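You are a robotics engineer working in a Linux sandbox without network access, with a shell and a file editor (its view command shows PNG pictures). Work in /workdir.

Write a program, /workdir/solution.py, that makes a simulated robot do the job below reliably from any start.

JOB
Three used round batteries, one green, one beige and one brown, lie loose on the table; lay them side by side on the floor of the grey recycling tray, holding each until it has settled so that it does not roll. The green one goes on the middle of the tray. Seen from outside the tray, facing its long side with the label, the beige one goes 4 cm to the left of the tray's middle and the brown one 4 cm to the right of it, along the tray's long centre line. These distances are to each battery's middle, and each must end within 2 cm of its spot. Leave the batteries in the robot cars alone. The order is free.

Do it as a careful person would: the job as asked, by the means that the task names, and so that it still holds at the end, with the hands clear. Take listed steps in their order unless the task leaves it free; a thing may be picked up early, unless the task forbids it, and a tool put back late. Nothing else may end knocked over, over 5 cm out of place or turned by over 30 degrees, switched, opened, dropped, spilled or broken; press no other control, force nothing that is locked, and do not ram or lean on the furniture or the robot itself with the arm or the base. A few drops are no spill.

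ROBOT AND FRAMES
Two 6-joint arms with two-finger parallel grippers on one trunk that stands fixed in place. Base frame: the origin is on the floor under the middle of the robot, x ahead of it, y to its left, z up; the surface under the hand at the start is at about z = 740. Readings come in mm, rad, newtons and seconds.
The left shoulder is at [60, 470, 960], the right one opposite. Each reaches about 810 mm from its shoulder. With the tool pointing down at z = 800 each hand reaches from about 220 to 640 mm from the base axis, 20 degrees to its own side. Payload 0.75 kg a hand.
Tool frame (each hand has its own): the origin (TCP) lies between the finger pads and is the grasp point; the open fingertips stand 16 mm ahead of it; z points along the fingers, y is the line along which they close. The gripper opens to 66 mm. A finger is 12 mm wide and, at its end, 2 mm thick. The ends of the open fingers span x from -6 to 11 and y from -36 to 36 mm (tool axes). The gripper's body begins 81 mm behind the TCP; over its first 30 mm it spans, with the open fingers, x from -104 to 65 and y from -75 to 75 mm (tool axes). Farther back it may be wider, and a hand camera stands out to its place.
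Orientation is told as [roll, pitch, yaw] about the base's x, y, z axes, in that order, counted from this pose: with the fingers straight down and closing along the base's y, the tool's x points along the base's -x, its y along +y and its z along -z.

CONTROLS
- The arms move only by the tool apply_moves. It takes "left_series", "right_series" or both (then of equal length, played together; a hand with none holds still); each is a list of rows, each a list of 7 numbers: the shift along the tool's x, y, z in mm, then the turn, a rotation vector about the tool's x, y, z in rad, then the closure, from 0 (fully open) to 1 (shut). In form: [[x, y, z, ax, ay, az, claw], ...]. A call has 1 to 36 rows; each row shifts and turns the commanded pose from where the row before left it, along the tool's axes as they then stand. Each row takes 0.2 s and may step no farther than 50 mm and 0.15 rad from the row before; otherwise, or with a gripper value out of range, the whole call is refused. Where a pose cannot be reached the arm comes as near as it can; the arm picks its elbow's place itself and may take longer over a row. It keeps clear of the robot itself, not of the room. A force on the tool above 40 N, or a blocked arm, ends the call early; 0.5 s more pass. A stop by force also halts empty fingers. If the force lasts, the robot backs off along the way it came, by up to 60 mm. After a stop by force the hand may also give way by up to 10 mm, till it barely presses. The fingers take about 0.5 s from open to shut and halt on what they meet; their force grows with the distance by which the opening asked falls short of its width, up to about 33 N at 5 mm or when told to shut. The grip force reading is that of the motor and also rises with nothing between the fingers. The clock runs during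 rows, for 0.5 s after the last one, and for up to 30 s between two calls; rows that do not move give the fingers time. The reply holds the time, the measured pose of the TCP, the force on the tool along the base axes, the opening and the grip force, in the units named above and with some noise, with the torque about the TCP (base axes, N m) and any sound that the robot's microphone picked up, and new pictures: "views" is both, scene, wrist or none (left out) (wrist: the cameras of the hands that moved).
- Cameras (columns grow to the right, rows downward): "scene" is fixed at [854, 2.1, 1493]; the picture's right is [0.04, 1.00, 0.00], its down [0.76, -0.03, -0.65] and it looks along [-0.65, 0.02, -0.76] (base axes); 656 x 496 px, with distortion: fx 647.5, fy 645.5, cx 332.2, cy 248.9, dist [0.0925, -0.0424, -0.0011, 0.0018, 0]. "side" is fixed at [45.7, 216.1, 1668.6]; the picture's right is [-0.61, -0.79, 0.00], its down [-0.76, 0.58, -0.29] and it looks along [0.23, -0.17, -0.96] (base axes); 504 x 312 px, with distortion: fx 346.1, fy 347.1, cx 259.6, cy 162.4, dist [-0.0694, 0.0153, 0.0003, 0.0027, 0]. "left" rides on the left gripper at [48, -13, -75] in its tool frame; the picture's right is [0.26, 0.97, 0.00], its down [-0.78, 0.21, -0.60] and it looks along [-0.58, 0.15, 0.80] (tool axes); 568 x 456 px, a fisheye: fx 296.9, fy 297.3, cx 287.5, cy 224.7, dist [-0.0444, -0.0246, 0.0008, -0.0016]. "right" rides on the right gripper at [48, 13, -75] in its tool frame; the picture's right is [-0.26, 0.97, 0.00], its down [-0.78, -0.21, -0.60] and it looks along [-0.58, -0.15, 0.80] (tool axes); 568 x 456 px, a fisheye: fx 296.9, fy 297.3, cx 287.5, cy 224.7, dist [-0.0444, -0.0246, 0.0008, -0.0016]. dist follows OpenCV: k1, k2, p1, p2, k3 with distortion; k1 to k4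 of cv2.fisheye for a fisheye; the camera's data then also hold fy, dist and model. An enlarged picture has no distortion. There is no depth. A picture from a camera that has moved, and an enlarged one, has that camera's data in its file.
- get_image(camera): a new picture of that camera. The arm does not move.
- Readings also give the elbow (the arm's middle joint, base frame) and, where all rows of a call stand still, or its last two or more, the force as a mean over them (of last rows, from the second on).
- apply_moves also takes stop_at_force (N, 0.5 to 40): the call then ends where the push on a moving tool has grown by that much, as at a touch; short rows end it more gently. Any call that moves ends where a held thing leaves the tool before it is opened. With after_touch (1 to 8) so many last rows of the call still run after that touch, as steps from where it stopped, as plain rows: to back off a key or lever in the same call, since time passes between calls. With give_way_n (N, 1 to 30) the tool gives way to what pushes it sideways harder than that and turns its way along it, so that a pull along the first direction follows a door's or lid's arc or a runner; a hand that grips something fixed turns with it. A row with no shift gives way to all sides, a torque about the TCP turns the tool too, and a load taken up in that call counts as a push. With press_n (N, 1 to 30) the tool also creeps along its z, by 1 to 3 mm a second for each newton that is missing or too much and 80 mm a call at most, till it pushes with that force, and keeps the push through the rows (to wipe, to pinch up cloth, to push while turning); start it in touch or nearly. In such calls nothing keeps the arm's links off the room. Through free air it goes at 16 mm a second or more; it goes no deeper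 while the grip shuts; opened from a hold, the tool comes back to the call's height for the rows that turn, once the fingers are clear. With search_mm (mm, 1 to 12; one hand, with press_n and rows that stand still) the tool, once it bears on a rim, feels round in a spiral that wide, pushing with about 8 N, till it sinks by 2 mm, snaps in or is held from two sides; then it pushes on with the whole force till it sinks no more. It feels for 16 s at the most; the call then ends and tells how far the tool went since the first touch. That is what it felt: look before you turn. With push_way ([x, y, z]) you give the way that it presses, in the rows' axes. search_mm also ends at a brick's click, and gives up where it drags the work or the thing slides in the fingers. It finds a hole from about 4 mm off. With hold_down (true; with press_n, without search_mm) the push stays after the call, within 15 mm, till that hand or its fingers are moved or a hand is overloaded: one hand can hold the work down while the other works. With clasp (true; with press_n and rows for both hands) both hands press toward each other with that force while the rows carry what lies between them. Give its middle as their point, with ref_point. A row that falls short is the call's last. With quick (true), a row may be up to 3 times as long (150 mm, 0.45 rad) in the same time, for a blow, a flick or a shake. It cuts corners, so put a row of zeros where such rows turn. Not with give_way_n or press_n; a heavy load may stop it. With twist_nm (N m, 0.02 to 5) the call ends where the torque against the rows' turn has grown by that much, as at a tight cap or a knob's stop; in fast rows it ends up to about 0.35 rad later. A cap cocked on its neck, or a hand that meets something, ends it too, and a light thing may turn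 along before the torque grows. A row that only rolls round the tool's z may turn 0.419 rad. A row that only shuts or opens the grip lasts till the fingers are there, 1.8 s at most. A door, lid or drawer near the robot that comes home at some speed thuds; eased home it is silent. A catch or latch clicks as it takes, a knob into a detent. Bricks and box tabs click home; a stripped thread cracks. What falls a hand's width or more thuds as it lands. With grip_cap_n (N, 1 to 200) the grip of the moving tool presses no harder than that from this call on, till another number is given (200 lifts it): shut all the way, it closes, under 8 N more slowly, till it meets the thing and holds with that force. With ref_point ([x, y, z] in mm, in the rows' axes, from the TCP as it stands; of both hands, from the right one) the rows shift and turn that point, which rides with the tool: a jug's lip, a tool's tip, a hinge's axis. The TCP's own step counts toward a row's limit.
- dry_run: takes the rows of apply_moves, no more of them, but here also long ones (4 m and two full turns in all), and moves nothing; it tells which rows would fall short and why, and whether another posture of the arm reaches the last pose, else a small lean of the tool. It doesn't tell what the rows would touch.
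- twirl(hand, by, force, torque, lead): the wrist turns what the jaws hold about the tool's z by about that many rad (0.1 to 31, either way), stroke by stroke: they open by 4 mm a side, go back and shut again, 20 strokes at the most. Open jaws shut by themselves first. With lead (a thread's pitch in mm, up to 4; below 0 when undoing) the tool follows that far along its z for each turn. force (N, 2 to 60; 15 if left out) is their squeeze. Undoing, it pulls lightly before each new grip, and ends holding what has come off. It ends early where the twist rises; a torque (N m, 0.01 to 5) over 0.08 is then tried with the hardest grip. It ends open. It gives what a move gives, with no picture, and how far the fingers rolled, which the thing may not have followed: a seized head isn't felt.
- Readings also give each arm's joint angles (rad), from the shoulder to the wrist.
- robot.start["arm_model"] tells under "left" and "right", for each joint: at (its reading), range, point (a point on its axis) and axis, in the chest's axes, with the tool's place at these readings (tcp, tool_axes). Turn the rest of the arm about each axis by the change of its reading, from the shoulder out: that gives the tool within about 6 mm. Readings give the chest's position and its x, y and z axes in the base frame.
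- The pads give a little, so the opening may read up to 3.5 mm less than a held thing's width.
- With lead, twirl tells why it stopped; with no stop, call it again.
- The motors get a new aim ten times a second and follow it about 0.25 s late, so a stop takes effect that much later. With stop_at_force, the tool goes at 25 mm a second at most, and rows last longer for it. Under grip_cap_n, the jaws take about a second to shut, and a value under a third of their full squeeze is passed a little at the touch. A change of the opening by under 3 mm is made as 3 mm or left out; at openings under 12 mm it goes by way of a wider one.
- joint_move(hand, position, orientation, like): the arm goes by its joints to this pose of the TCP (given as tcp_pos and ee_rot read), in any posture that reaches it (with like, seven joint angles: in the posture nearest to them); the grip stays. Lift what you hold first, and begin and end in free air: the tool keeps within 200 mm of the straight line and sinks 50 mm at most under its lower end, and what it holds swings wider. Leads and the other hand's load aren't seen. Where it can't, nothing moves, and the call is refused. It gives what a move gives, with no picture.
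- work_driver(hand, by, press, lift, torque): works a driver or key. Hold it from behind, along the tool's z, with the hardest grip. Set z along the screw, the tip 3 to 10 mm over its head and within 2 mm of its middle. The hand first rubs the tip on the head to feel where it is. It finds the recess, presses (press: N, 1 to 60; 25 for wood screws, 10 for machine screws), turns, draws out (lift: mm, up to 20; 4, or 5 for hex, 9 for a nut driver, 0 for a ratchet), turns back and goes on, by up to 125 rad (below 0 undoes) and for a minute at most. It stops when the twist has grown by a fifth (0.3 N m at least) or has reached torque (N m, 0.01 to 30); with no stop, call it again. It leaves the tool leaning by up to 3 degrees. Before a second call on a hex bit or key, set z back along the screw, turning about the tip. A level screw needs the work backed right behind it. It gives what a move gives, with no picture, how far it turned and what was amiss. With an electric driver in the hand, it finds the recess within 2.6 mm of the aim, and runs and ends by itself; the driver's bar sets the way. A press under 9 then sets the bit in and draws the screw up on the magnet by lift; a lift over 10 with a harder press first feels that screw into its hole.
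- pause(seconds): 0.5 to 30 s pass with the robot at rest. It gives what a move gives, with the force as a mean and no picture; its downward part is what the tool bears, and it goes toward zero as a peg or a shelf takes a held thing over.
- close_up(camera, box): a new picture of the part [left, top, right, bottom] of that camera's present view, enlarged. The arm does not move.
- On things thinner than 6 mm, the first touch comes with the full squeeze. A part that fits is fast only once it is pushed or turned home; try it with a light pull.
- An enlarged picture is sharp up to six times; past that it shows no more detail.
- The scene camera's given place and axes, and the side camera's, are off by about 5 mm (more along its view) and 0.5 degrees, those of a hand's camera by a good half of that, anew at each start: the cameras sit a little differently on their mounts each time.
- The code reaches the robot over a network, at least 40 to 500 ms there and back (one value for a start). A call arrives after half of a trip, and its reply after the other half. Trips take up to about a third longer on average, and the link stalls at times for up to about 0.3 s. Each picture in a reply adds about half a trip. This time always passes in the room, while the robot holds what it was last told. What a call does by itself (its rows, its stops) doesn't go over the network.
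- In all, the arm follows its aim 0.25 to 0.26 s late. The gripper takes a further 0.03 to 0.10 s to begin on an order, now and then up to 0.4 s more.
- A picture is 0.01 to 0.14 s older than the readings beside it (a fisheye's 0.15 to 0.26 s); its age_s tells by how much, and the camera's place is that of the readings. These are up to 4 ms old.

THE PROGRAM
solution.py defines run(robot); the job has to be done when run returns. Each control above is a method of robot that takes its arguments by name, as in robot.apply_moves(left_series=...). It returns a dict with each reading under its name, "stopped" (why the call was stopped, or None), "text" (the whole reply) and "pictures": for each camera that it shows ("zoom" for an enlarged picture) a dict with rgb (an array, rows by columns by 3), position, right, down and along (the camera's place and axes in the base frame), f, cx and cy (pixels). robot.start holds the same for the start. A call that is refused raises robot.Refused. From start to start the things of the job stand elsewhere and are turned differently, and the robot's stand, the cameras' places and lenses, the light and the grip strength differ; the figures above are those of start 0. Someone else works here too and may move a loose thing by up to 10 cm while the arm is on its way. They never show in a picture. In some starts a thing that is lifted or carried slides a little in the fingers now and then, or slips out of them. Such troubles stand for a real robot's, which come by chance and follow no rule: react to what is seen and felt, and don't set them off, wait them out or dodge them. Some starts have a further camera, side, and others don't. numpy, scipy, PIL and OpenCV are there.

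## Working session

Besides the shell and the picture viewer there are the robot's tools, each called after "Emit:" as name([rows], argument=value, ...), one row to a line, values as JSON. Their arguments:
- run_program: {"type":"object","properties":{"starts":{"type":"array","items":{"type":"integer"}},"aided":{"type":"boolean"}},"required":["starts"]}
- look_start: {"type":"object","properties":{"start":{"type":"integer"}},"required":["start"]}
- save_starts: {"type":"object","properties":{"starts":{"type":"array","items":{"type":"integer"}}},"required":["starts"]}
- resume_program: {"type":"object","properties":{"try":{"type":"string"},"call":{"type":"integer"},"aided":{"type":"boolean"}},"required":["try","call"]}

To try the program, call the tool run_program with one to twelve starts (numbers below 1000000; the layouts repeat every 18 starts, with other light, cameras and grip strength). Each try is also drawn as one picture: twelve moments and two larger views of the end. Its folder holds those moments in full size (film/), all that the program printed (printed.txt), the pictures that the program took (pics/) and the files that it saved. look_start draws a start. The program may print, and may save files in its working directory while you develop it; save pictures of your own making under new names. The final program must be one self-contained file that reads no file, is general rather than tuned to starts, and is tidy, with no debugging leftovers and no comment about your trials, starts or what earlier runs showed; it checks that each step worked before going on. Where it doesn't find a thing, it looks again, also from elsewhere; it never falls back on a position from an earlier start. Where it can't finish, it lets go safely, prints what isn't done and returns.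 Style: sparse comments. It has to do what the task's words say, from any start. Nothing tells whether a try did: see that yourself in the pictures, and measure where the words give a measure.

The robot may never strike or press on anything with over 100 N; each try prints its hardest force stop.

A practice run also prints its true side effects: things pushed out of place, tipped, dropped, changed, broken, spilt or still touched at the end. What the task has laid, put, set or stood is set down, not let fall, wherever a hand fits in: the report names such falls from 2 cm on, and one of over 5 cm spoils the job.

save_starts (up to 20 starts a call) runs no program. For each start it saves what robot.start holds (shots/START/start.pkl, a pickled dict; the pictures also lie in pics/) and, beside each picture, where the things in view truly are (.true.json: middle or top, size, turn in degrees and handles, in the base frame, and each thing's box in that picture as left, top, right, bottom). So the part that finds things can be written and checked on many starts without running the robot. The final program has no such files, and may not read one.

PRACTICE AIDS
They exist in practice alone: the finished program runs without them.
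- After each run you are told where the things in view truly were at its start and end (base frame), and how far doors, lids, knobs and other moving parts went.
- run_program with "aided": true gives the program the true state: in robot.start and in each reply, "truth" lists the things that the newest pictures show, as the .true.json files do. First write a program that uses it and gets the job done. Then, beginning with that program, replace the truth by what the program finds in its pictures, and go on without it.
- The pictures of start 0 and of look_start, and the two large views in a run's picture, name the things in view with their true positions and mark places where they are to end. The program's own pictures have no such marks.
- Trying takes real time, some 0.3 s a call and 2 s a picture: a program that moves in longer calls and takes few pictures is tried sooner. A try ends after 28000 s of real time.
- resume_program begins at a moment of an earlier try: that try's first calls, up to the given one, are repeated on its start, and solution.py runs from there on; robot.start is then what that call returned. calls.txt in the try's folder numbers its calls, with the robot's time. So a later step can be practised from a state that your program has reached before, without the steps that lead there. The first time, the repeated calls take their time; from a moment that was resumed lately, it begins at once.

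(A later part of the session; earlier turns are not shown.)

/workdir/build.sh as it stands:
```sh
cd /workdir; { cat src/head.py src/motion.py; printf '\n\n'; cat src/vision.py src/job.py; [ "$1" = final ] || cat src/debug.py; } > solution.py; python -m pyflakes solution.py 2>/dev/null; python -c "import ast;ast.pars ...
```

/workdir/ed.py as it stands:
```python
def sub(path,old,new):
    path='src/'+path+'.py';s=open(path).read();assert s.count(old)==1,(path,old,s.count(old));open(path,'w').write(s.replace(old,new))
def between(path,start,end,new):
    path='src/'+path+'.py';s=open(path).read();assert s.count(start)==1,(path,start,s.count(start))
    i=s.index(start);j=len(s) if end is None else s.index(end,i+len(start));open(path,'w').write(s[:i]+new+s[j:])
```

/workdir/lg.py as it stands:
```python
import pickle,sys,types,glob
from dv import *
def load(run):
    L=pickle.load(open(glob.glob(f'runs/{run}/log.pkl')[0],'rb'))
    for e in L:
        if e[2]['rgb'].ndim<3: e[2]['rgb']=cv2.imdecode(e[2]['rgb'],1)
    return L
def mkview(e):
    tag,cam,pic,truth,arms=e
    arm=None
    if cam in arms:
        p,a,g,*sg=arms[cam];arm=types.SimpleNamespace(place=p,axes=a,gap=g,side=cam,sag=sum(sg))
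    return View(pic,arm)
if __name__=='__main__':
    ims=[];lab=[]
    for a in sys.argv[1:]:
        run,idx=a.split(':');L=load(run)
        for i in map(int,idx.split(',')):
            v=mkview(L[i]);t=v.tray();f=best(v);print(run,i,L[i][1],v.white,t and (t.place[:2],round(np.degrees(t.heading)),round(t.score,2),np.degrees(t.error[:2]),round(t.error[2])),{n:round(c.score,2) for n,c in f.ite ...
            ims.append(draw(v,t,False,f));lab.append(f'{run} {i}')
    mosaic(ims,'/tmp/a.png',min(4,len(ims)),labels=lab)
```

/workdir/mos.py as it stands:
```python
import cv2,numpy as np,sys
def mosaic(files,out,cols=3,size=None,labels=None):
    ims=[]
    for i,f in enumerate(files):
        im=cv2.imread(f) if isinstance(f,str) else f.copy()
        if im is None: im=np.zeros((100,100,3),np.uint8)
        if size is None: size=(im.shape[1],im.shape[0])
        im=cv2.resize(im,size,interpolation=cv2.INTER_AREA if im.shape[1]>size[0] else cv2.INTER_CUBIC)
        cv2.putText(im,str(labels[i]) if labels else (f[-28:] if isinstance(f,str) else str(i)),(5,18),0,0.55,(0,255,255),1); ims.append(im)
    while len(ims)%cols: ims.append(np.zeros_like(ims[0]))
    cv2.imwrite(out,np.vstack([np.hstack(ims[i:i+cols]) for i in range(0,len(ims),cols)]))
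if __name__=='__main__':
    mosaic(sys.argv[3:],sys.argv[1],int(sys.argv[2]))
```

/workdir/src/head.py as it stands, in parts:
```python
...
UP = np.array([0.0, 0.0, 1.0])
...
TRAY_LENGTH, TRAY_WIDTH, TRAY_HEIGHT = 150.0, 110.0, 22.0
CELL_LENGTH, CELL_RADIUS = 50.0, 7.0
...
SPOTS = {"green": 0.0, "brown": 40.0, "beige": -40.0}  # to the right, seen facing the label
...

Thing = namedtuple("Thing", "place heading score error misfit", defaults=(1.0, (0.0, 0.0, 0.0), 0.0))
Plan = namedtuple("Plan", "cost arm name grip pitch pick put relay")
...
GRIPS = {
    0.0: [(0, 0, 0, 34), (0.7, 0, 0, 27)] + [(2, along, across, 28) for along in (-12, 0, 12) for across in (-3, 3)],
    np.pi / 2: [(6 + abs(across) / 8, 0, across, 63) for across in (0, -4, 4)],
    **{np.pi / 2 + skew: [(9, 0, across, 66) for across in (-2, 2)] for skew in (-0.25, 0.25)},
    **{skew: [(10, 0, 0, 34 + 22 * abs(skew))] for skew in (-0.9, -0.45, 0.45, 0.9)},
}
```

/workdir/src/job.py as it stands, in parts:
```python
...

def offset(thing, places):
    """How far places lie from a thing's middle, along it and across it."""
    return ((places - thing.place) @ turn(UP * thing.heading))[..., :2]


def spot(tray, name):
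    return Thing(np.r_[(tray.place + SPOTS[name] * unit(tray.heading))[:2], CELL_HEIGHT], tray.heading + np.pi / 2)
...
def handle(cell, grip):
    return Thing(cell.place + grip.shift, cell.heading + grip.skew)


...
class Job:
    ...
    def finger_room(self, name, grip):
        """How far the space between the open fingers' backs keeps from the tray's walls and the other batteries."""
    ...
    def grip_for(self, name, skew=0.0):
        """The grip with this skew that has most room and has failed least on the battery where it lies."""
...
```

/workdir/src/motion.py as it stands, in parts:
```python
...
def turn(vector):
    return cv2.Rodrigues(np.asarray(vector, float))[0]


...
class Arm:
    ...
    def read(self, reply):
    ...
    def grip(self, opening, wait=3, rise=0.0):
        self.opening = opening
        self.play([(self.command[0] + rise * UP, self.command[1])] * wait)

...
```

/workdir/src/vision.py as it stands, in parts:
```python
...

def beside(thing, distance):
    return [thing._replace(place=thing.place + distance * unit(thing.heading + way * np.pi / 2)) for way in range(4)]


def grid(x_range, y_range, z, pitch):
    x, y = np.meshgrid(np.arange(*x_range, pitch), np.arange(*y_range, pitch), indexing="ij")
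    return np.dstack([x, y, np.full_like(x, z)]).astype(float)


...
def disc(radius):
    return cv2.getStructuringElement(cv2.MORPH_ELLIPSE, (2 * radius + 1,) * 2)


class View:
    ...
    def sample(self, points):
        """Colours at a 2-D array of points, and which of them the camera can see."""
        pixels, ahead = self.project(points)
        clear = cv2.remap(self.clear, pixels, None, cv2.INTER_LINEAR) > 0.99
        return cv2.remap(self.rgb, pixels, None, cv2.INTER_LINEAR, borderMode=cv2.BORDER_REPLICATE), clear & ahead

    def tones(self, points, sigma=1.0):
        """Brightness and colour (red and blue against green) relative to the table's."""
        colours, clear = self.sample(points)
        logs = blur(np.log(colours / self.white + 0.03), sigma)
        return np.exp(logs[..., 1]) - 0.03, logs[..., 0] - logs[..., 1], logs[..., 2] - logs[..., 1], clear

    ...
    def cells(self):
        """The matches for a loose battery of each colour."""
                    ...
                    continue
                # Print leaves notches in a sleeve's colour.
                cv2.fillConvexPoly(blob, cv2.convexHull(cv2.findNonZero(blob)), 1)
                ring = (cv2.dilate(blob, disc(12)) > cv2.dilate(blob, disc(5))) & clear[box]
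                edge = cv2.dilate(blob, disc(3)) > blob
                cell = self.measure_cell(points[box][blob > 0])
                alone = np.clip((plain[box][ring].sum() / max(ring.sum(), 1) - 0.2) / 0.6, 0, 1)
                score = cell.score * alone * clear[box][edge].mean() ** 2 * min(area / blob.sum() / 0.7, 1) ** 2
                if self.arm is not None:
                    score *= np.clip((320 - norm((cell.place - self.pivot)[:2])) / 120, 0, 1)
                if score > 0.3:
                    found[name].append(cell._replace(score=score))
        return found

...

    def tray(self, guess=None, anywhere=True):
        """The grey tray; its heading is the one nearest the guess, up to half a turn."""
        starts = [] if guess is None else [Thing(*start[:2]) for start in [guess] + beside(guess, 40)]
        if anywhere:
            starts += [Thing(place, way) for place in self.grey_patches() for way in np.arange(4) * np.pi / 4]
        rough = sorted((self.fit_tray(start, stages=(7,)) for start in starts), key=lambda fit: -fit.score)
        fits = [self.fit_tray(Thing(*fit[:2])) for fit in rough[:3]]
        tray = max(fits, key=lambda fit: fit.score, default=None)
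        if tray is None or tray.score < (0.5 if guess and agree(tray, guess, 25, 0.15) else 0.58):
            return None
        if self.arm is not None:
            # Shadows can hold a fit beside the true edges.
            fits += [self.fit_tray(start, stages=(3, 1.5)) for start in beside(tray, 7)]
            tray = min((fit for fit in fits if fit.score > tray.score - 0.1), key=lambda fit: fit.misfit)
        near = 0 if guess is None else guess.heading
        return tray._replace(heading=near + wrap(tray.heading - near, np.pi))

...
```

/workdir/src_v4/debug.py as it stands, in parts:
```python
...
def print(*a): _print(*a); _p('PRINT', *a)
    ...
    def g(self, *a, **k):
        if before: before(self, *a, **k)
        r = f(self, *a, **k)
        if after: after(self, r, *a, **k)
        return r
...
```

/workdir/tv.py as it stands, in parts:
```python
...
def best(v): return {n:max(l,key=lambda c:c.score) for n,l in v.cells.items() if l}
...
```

View /tmp/a.png

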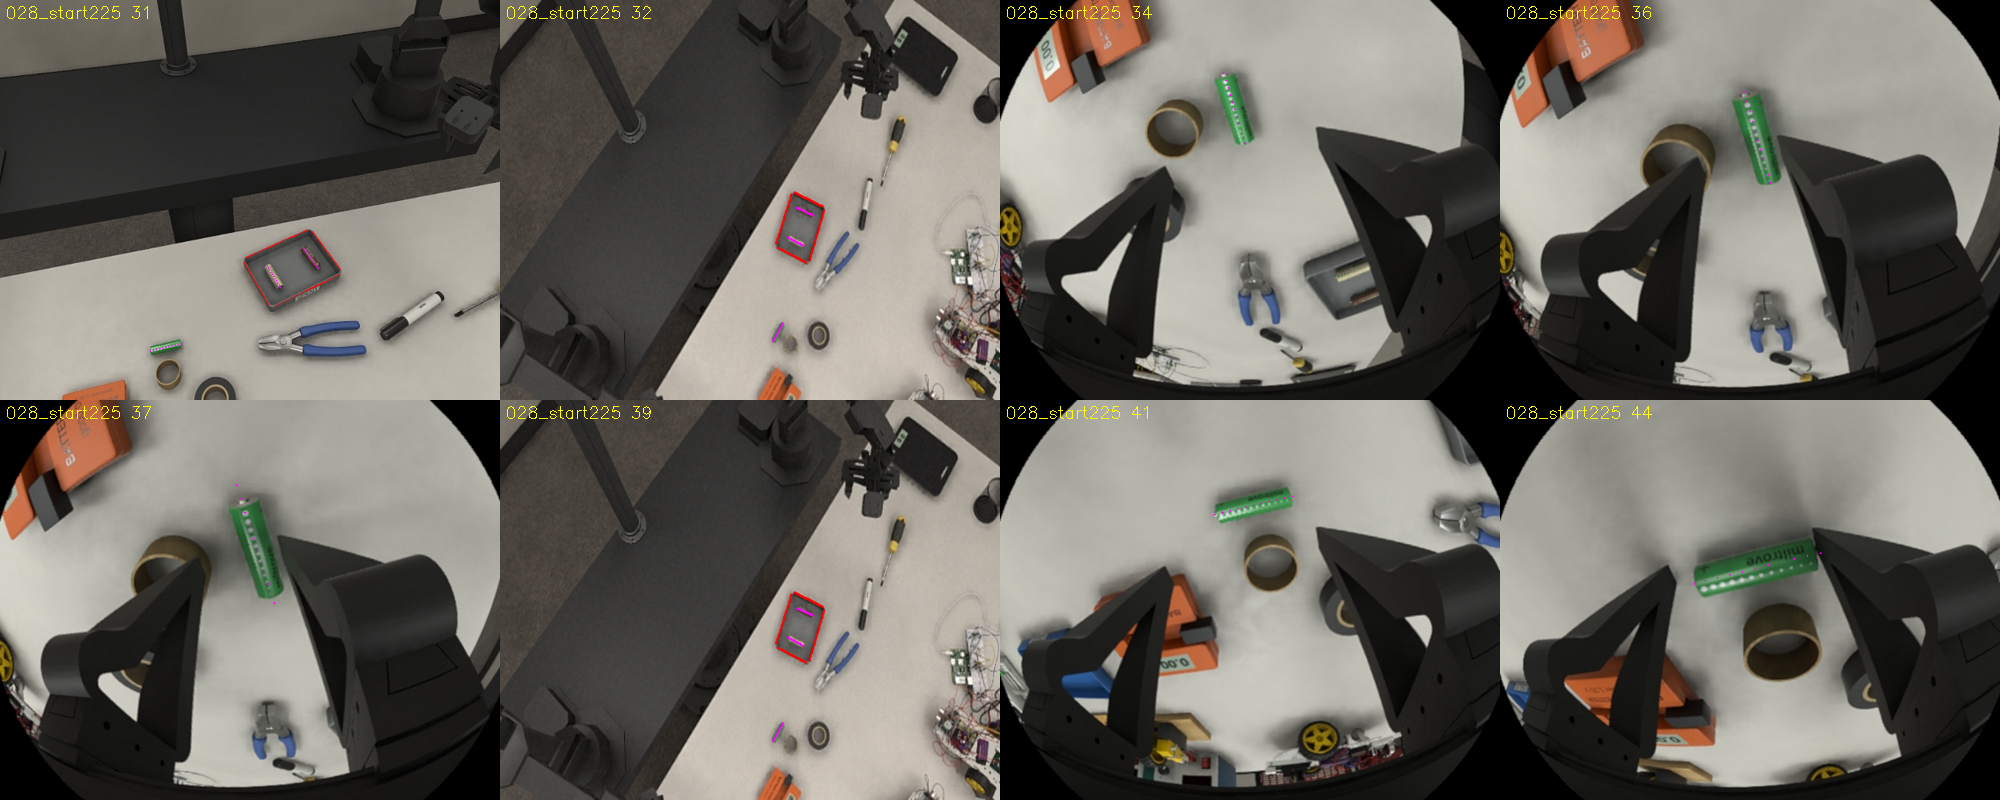

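```bash
cd /workdir; cp -r src src_v5; cat ed.py; cat dv.py | head -40; ls runs | sed 's/_start.*//' | uniq -c | tail -20
```

```text
def sub(path,old,new):
    path='src/'+path+'.py';s=open(path).read();assert s.count(old)==1,(path,old,s.count(old));open(path,'w').write(s.replace(old,new))
def between(path,start,end,new):
    path='src/'+path+'.py';s=open(path).read();assert s.count(start)==1,(path,start,s.count(start))
    i=s.index(start);j=len(s) if end is None else s.index(end,i+len(start));open(path,'w').write(s[:i]+new+s[j:])
from tv import *
from mos import mosaic
def draw(v,t,crop=True,cells={}):
    im=np.ascontiguousarray(v.lens['rgb'][...,::-1]);im=cv2.resize(im,None,fx=2,fy=2,interpolation=cv2.INTER_CUBIC)
    w=v if t is None else v.corrected(t.error)
    for n,c in cells.items():
        u=w.project(c.place+np.linspace(-25,25,11)[:,None]*unit(c.heading))[0]*2+.5
        for a in u: cv2.circle(im,(int(a[0]),int(a[1])),2,(255,0,255),-1)
    if t is None: return cv2.resize(im,(500,400))
    P=np.array([[x,s*54.5,22] for x in range(-66,67,4) for s in(1,-1)]+[[s*74.5,y,22] for y in range(-46,47,4) for s in(1,-1)])
    u=w.project(t.place+P@turn(UP*t.heading).T)[0]*2+.5
    for a in u: cv2.circle(im,(int(round(a[0])),int(round(a[1]))),1 if crop else 2,(0,0,255),-1)
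    if crop:
        l,tp=np.maximum(u.min(0)-50,0).astype(int);r,b=(u.max(0)+50).astype(int);im=im[tp:b,l:r]
    return cv2.resize(im,(500,400),interpolation=cv2.INTER_AREA) if im.size else np.zeros((400,500,3),np.uint8)
if __name__=='__main__':
    ims=[];lab=[]
    for a in sys.argv[1:]:
        s,c=a.split(':');v=views(int(s))[c];t0=time.time();x=v.tray();B,tr=named(truth(int(s)))
        print(a,tr['centre'],tr['yaw'],list(v.grey_patches()),x and (x.place[:2],round(np.degrees(x.heading)),round(x.score,2),np.degrees(x.error[:2]),round(x.error[2])),round(time.time()-t0,2))
        ims.append(draw(v,x));lab.append(a)
    mosaic(ims,'/tmp/a.png',4,labels=lab)
      1 009
      1 010
      3 011
      1 012
      4 013
      4 014
      1 015
      1 016
      1 017
      1 018
     10 019
      4 020
      8 021
      6 022
      6 023
     12 024
      4 025
     12 026
     12 027
      8 028
```

```bash
cd /workdir; cat > /tmp/e1.py <<'EOF'
from ed import *
sub('head','''Thing = namedtuple("Thing", "place heading score error misfit", defaults=(1.0, (0.0, 0.0, 0.0), 0.0))''',
'''Thing = namedtuple("Thing", "place heading score error misfit clutter",
                   defaults=(1.0, (0.0, 0.0, 0.0), 0.0, np.zeros((0, 3))))''')
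sub('job','''def offset(thing, places):
    """How far places lie from a thing's middle, along it and across it."""
    return ((places - thing.place) @ turn(UP * thing.heading))[..., :2]


''','')
sub('vision','''def beside(thing, distance):''','''def offset(thing, places):
    """How far places lie from a thing's middle, along it and across it."""
    return ((places - thing.place) @ turn(UP * thing.heading))[..., :2]


def beside(thing, distance):''')
sub('vision','''                if self.arm is not None:
                    score *= np.clip((320 - norm((cell.place - self.pivot)[:2])) / 120, 0, 1)
''','''                if self.arm is not None:
                    score *= np.clip((320 - norm((cell.place - self.pivot)[:2])) / 120, 0, 1)
                    cell = cell._replace(clutter=self.clutter(cell))
''')
sub('vision','''    def tray(self, guess=None, anywhere=True):''','''    def clutter(self, cell):
        """Points on coloured or dark things round a battery."""
        points = cell.place + grid((-60, 61), (-60, 61), 0, 1.5)
        light, red, blue, clear = self.tones(points)
        taken = clear & ((np.hypot(red, blue) > 0.16) | (light < 0.25))
        taken &= (abs(offset(cell, points)) > [33, 13]).any(axis=2)
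        return points[cv2.morphologyEx(taken.astype(np.uint8), cv2.MORPH_OPEN, disc(1)) > 0]

    def tray(self, guess=None, anywhere=True):''')
EOF
PYTHONPATH=. python /tmp/e1.py; sh build.sh; head -20 tv.py
cat > t30.py <<'EOF'
import glob,sys,pickle
from lg import *
from multiprocessing import Pool
def f(run):
    out=[]
    try: L=load(run)
    except Exception as e: return out
    last=None
    for i,e in enumerate(L):
        if e[1] not in ('left','right'): continue
        st=e[4][e[1]]
        if st[2]<60 or st[0][2]<800: continue
        if last is not None and i==last+1 : last=i; continue
        last=i
        v=mkview(e)
        tr=None
        for n,cs in v.cells.items():
            if not cs: continue
            c=max(cs,key=lambda c:c.score)
            if norm((c.place-st[0])[:2])>70: continue
            if len(c.clutter):
                o=abs(offset(c,c.clutter));room=(o-[7,23]).max(1).min();ends=(o-[37.5,7]).max(1).min()
            else: room=ends=99
            if min(room,ends)<8 and tr is None: tr=v.tray() or False
            if tr and (abs(offset(tr,c.place))<[75,55]).all(): continue
            out.append((run,i,n,round(room,1),round(ends,1),round(c.score,2),c.place[:2].round()))
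    return out
if __name__=='__main__':
    runs=sorted(r.split('/')[1] for r in glob.glob('runs/02[1-8]_*/log.pkl'))
    R=sum(Pool(8).map(f,runs),[])
    pickle.dump(R,open('/tmp/cl.pkl','wb'))
    print(len(R),sum(r[3]<5 for r in R),sum(r[4]<5 for r in R))
    for r in R:
        if min(r[3],r[4])<8: print(r)
EOF
nproc; export OMP_NUM_THREADS=1 OPENBLAS_NUM_THREADS=1; time python t30.py
```

```text
import pickle,sys,time,types
exec(open('src/head.py').read()+open('src/motion.py').read()+open('src/vision.py').read())
from ov import truth
np.set_printoptions(precision=1,suppress=True,linewidth=200)
def named(T):
    B={('green' if t['name'][0]=='r' else 'beige' if t['centre'][1]>100 else 'brown'):t for t in T if t['name'] in('alkaline battery','rechargeable battery')}
    return B,[t for t in T if t['name']=='grey recycling tray'][0]
def views(s):
    d=pickle.load(open(f'shots/{s}/start.pkl','rb'));rb=types.SimpleNamespace(start=d)
    return {c:View(p,Arm(rb,c) if c in('left','right') else None) for c,p in d['pictures'].items()}
def best(v): return {n:max(l,key=lambda c:c.score) for n,l in v.cells.items() if l}
def one(s):
    B,tr=named(truth(s));out=[]
    for c,v in views(s).items():
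        if c in('left','right'): continue
        F=v.cells;t=v.tray()
        for n in B:
            vis=v.sample(np.array([[B[n]['centre']]]))[1].all()
            for f in F[n]: out.append((s,c,n,norm((f.place-B[n]['centre'])[:2]),np.degrees(wrap(f.heading-np.pi/2,np.pi)),f.score,f.place))
            if vis and not F[n]: out.append((s,c,n,np.nan,np.nan,0,None))
2
446 26 6
('021_start116', 27, 'green', np.float64(22.0), np.float64(-1.5), np.float64(0.93), array([ 265., -181.]))
('021_start116', 27, 'brown', np.float64(16.1), np.float64(-2.2), np.float64(0.89), array([ 294., -148.]))
('021_start117', 33, 'green', np.float64(1.0), np.float64(17.0), np.float64(0.94), array([ 440., -115.]))
('021_start118', 23, 'green', np.float64(4.0), np.float64(20.0), np.float64(0.84), array([276.,  72.]))
('021_start118', 23, 'beige', np.float64(2.3), np.float64(15.4), np.float64(0.98), array([310.,  71.]))
('023_start118', 9, 'beige', np.float64(31.7), np.float64(4.7), np.float64(0.91), array([310.,  55.]))
('023_start118', 39, 'green', np.float64(7.5), np.float64(23.1), np.float64(0.89), array([ 214., -196.]))
('023_start131', 33, 'green', np.float64(7.4), np.float64(23.0), np.float64(0.85), array([354.,   0.]))
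('023_start131', 33, 'brown', np.float64(4.7), np.float64(11.4), np.float64(0.93), array([391.,  -4.]))
('024_start133', 105, 'beige', np.float64(8.6), np.float64(6.0), np.float64(0.99), array([400.,  54.]))
('024_start135', 72, 'green', np.float64(1.0), np.float64(17.0), np.float64(0.92), array([ 443., -112.]))
('024_start135', 102, 'brown', np.float64(4.5), np.float64(7.7), np.float64(0.96), array([304.,  55.]))
('025_start133', 48, 'green', np.float64(3.3), np.float64(18.1), np.float64(0.76), array([336.,  67.]))
('025_start133', 48, 'brown', np.float64(1.0), np.float64(16.4), np.float64(0.87), array([304.,  74.]))
('025_start133', 48, 'beige', np.float64(-4.8), np.float64(1.3), np.float64(0.88), array([395.,  54.]))
('025_start135', 41, 'green', np.float64(1.0), np.float64(17.0), np.float64(0.93), array([ 443., -112.]))
('025_start135', 48, 'green', np.float64(-5.0), np.float64(10.7), np.float64(0.86), array([ 453., -110.]))
('025_start135', 55, 'green', np.float64(-2.1), np.float64(13.9), np.float64(0.93), array([ 451., -115.]))
('025_start138', 46, 'brown', np.float64(6.4), np.float64(5.9), np.float64(0.9), array([363.,  90.]))
('026_start203', 42, 'green', np.float64(2.4), np.float64(17.0), np.float64(0.82), array([355.,  17.]))
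('026_start203', 42, 'brown', np.float64(0.2), np.float64(2.7), np.float64(0.82), array([385.,  10.]))
('026_start205', 40, 'green', np.float64(6.0), np.float64(21.9), np.float64(0.76), array([343.,  71.]))
('026_start205', 40, 'brown', np.float64(4.4), np.float64(20.2), np.float64(0.91), array([307.,  77.]))
('026_start205', 40, 'beige', np.float64(2.9), np.float64(5.7), np.float64(0.99), array([394.,  58.]))
('026_start207', 43, 'green', np.float64(-0.5), np.float64(15.5), np.float64(0.88), array([ 439., -114.]))
('026_start210', 28, 'beige', np.float64(-1.2), np.float64(11.3), np.float64(0.67), array([288., 100.]))
('026_start210', 43, 'green', np.float64(3.4), np.float64(19.4), np.float64(0.48), array([317.,  95.]))
('026_start210', 43, 'brown', np.float64(2.0), np.float64(6.1), np.float64(0.86), array([368.,  86.]))
('027_start213', 10, 'beige', np.float64(21.7), np.float64(7.1), np.float64(0.9), array([338., 160.]))
('027_start215', 33, 'green', np.float64(0.1), np.float64(6.0), np.float64(0.88), array([ 203., -218.]))
('027_start221', 46, 'green', np.float64(7.3), np.float64(22.4), np.float64(0.83), array([357.,  14.]))
('027_start221', 46, 'brown', np.float64(4.6), np.float64(7.1), np.float64(0.93), array([393.,  10.]))
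('028_start222', 59, 'brown', np.float64(-6.4), np.float64(-4.3), np.float64(0.5), array([501.,  -7.]))
('028_start222', 70, 'brown', np.float64(22.5), np.float64(7.3), np.float64(0.82), array([444.,   3.]))
('028_start225', 33, 'green', np.float64(-0.5), np.float64(15.5), np.float64(0.86), array([ 446., -112.]))
('028_start225', 40, 'green', np.float64(-0.5), np.float64(15.5), np.float64(0.93), array([ 442., -118.]))
('028_start226', 16, 'beige', np.float64(9.2), np.float64(6.1), np.float64(0.93), array([319.,  54.]))
('028_start228', 25, 'beige', np.float64(4.4), np.float64(20.1), np.float64(0.87), array([277., 106.]))
real	2m46.201s
user	5m13.970s
sys	0m7.479s
```

```bash
cd /workdir; cat > t31.py <<'EOF'
from lg import *
ims=[];lab=[]
for a in sys.argv[1:]:
    run,i,n=a.split(':');L=load(run);v=mkview(L[int(i)]);c=best(v)[n]
    P=c.place+grid((-70,70),(-70,70),0,0.35)@turn(UP*c.heading).T
    im=np.ascontiguousarray(v.sample(P)[0].astype(np.uint8)[...,::-1])
    for q in (offset(c,c.clutter)+70)/0.35: cv2.circle(im,(int(q[1]),int(q[0])),1,(255,0,255),-1)
    cv2.rectangle(im,(int(47/.35),int(63/.35)),(int(93/.35),int(77/.35)),(0,255,255),1)
    ims.append(cv2.resize(im,(400,400)));lab.append(a)
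mosaic(ims,'/tmp/a.png',4,labels=lab)
EOF
export OMP_NUM_THREADS=1 OPENBLAS_NUM_THREADS=1; python t31.py 021_start116:27:green 021_start117:33:green 025_start135:48:green 027_start215:33:green 028_start222:59:brown 028_start225:33:green 023_start118:39:green 028_start228:25:beige 026_start210:28:beige 023_start118:9:beige 027_start213:10:beige 026_start207:43:green
```

```text
(no output)
```

View /tmp/a.png

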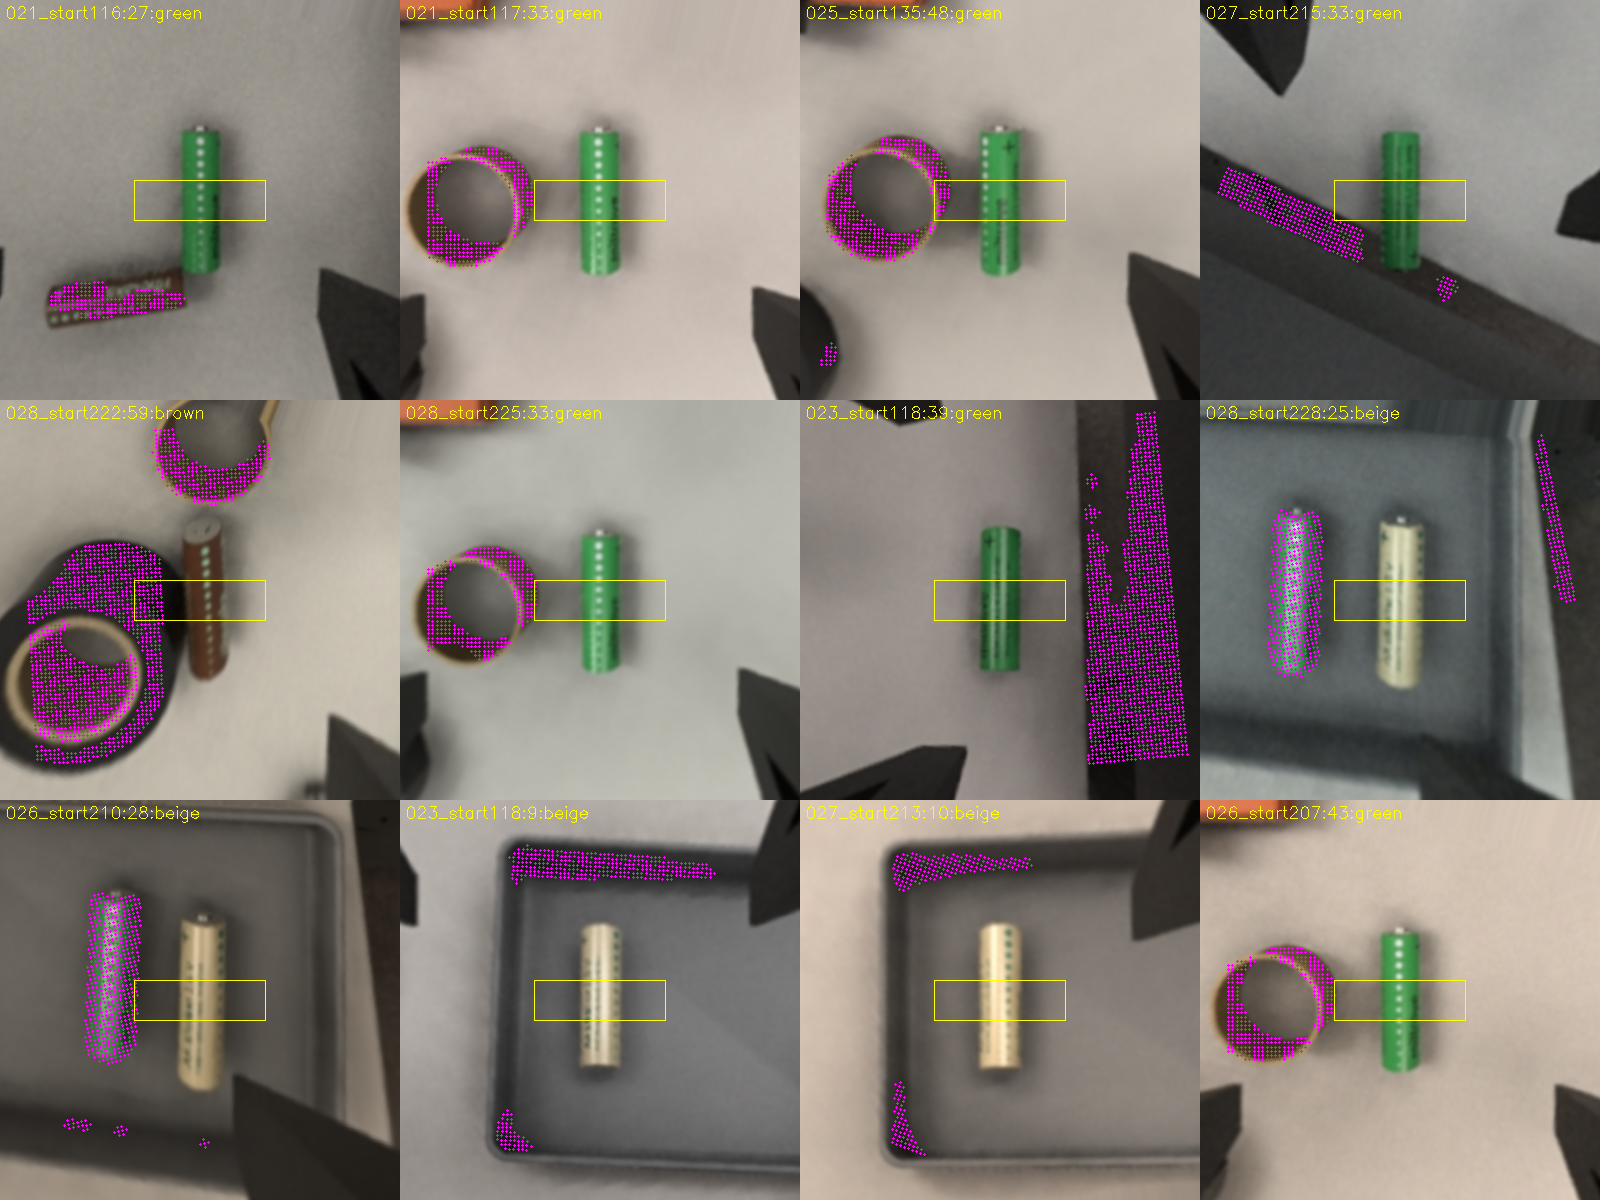

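```bash
cd /workdir; cat > /tmp/e2.py <<'EOF'
from ed import *
between('vision','    def clutter(self, cell):','    def tray(self','''    def clutter(self, cell):
        """Points on coloured or dark things round a battery, short of the table's near edge."""
        points = cell.place + grid((-120, 61), (-60, 61), 0, 1.5)
        light, red, blue, clear = self.tones(points)
        coloured = np.hypot(red, blue) > 0.16
        on_table = np.maximum.accumulate(clear & ~coloured & (light > 0.62), axis=0)
        taken = clear & on_table & (coloured | (light < 0.25)) & (abs(offset(cell, points)) > [33, 13]).any(axis=2)
        return points[cv2.morphologyEx(taken.astype(np.uint8), cv2.MORPH_OPEN, disc(1)) > 0]

''')
between('job','    def finger_room(self, name, grip):','    def grip_for','''    def finger_room(self, name, grip):
        """How far the space between the open fingers' backs keeps from the tray's walls and other things."""
        cell, tray, width = self.known[name], self.known["tray"], grip.opening + 12
        hand = handle(cell, grip)
        footprint = list(itertools.product((-7, 7), np.linspace(-width, width, 15) / 2, [0]))
        points = hand.place + footprint @ turn(UP * hand.heading).T

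        def outside(thing, length, width, places=points):
            return (abs(offset(thing, places)) - [length / 2, width / 2]).max(axis=-1)

        if outside(tray, TRAY_LENGTH, TRAY_WIDTH, cell.place) < 0:
            rooms = [-outside(tray, TRAY_LENGTH - 6, TRAY_WIDTH - 6)]
        else:
            rooms = [outside(tray, TRAY_LENGTH + 10, TRAY_WIDTH + 10), outside(hand, 14, width, cell.clutter)]
        others = [self.known[other] for other in SPOTS if other != name and other in self.known]
        return np.concatenate(rooms + [outside(other, CELL_LENGTH, 2 * CELL_RADIUS) for other in others]).min()

''')
EOF
PYTHONPATH=. python /tmp/e2.py; sh build.sh
cat > t32.py <<'EOF'
from lg import *
exec(open('src/job.py').read())
for a in sys.argv[1:]:
    run,i,n=a.split(':');L=load(run);v=mkview(L[int(i)]);c=best(v)[n]
    j=Job.__new__(Job);j.misses=[];j.known={n:c,'tray':Thing(np.array([900.,0,740]),0.)}
    print(a,len(c.clutter),[(round(s,2),round(float(g.cost),1),offset(c,c.place+g.shift),g.opening) for s in list(GRIPS)[:2] for g in [j.grip_for(n,s)]])
EOF
export OMP_NUM_THREADS=1 OPENBLAS_NUM_THREADS=1; A="021_start116:27:green 021_start117:33:green 025_start135:48:green 027_start215:33:green 028_start222:59:brown 028_start225:33:green 023_start118:39:green 028_start225:40:green 026_start207:43:green 028_start222:70:brown 028_start222:31:green 028_start226:16:beige"; python t32.py $A; python t31.py $A
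```

```text
021_start116:27:green 182 [(0.0, 0.0, array([0., 0.]), 34), (1.57, 8.9, array([0., 4.]), 63)]
021_start117:33:green 293 [(0.0, 1.5, array([0., 0.]), 27), (1.57, 6.2, array([0., 0.]), 63)]
025_start135:48:green 402 [(0.0, 4.2, array([12.,  3.]), 28), (1.57, 6.5, array([0., 0.]), 63)]
027_start215:33:green 0 [(0.0, 0.0, array([0., 0.]), 34), (1.57, 6.0, array([0., 0.]), 63)]
028_start222:59:brown 1382 [(0.0, 19.2, array([-12.,   3.]), 28), (1.57, 23.9, array([-0., -4.]), 63)]
028_start225:33:green 291 [(0.0, 2.6, array([0., 0.]), 27), (1.57, 6.2, array([0., 0.]), 63)]
023_start118:39:green 0 [(0.0, 0.0, array([0., 0.]), 34), (1.57, 6.0, array([0., 0.]), 63)]
028_start225:40:green 319 [(0.0, 2.6, array([0., 0.]), 27), (1.57, 6.2, array([0., 0.]), 63)]
026_start207:43:green 305 [(0.0, 2.6, array([0., 0.]), 27), (1.57, 6.2, array([0., 0.]), 63)]
028_start222:70:brown 444 [(0.0, 0.0, array([0., 0.]), 34), (1.57, 6.6, array([0., 0.]), 63)]
028_start222:31:green 0 [(0.0, 0.0, array([0., 0.]), 34), (1.57, 6.0, array([0., 0.]), 63)]
028_start226:16:beige 37 [(0.0, 0.5, array([0., 0.]), 34), (1.57, 6.1, array([0., 0.]), 63)]
```

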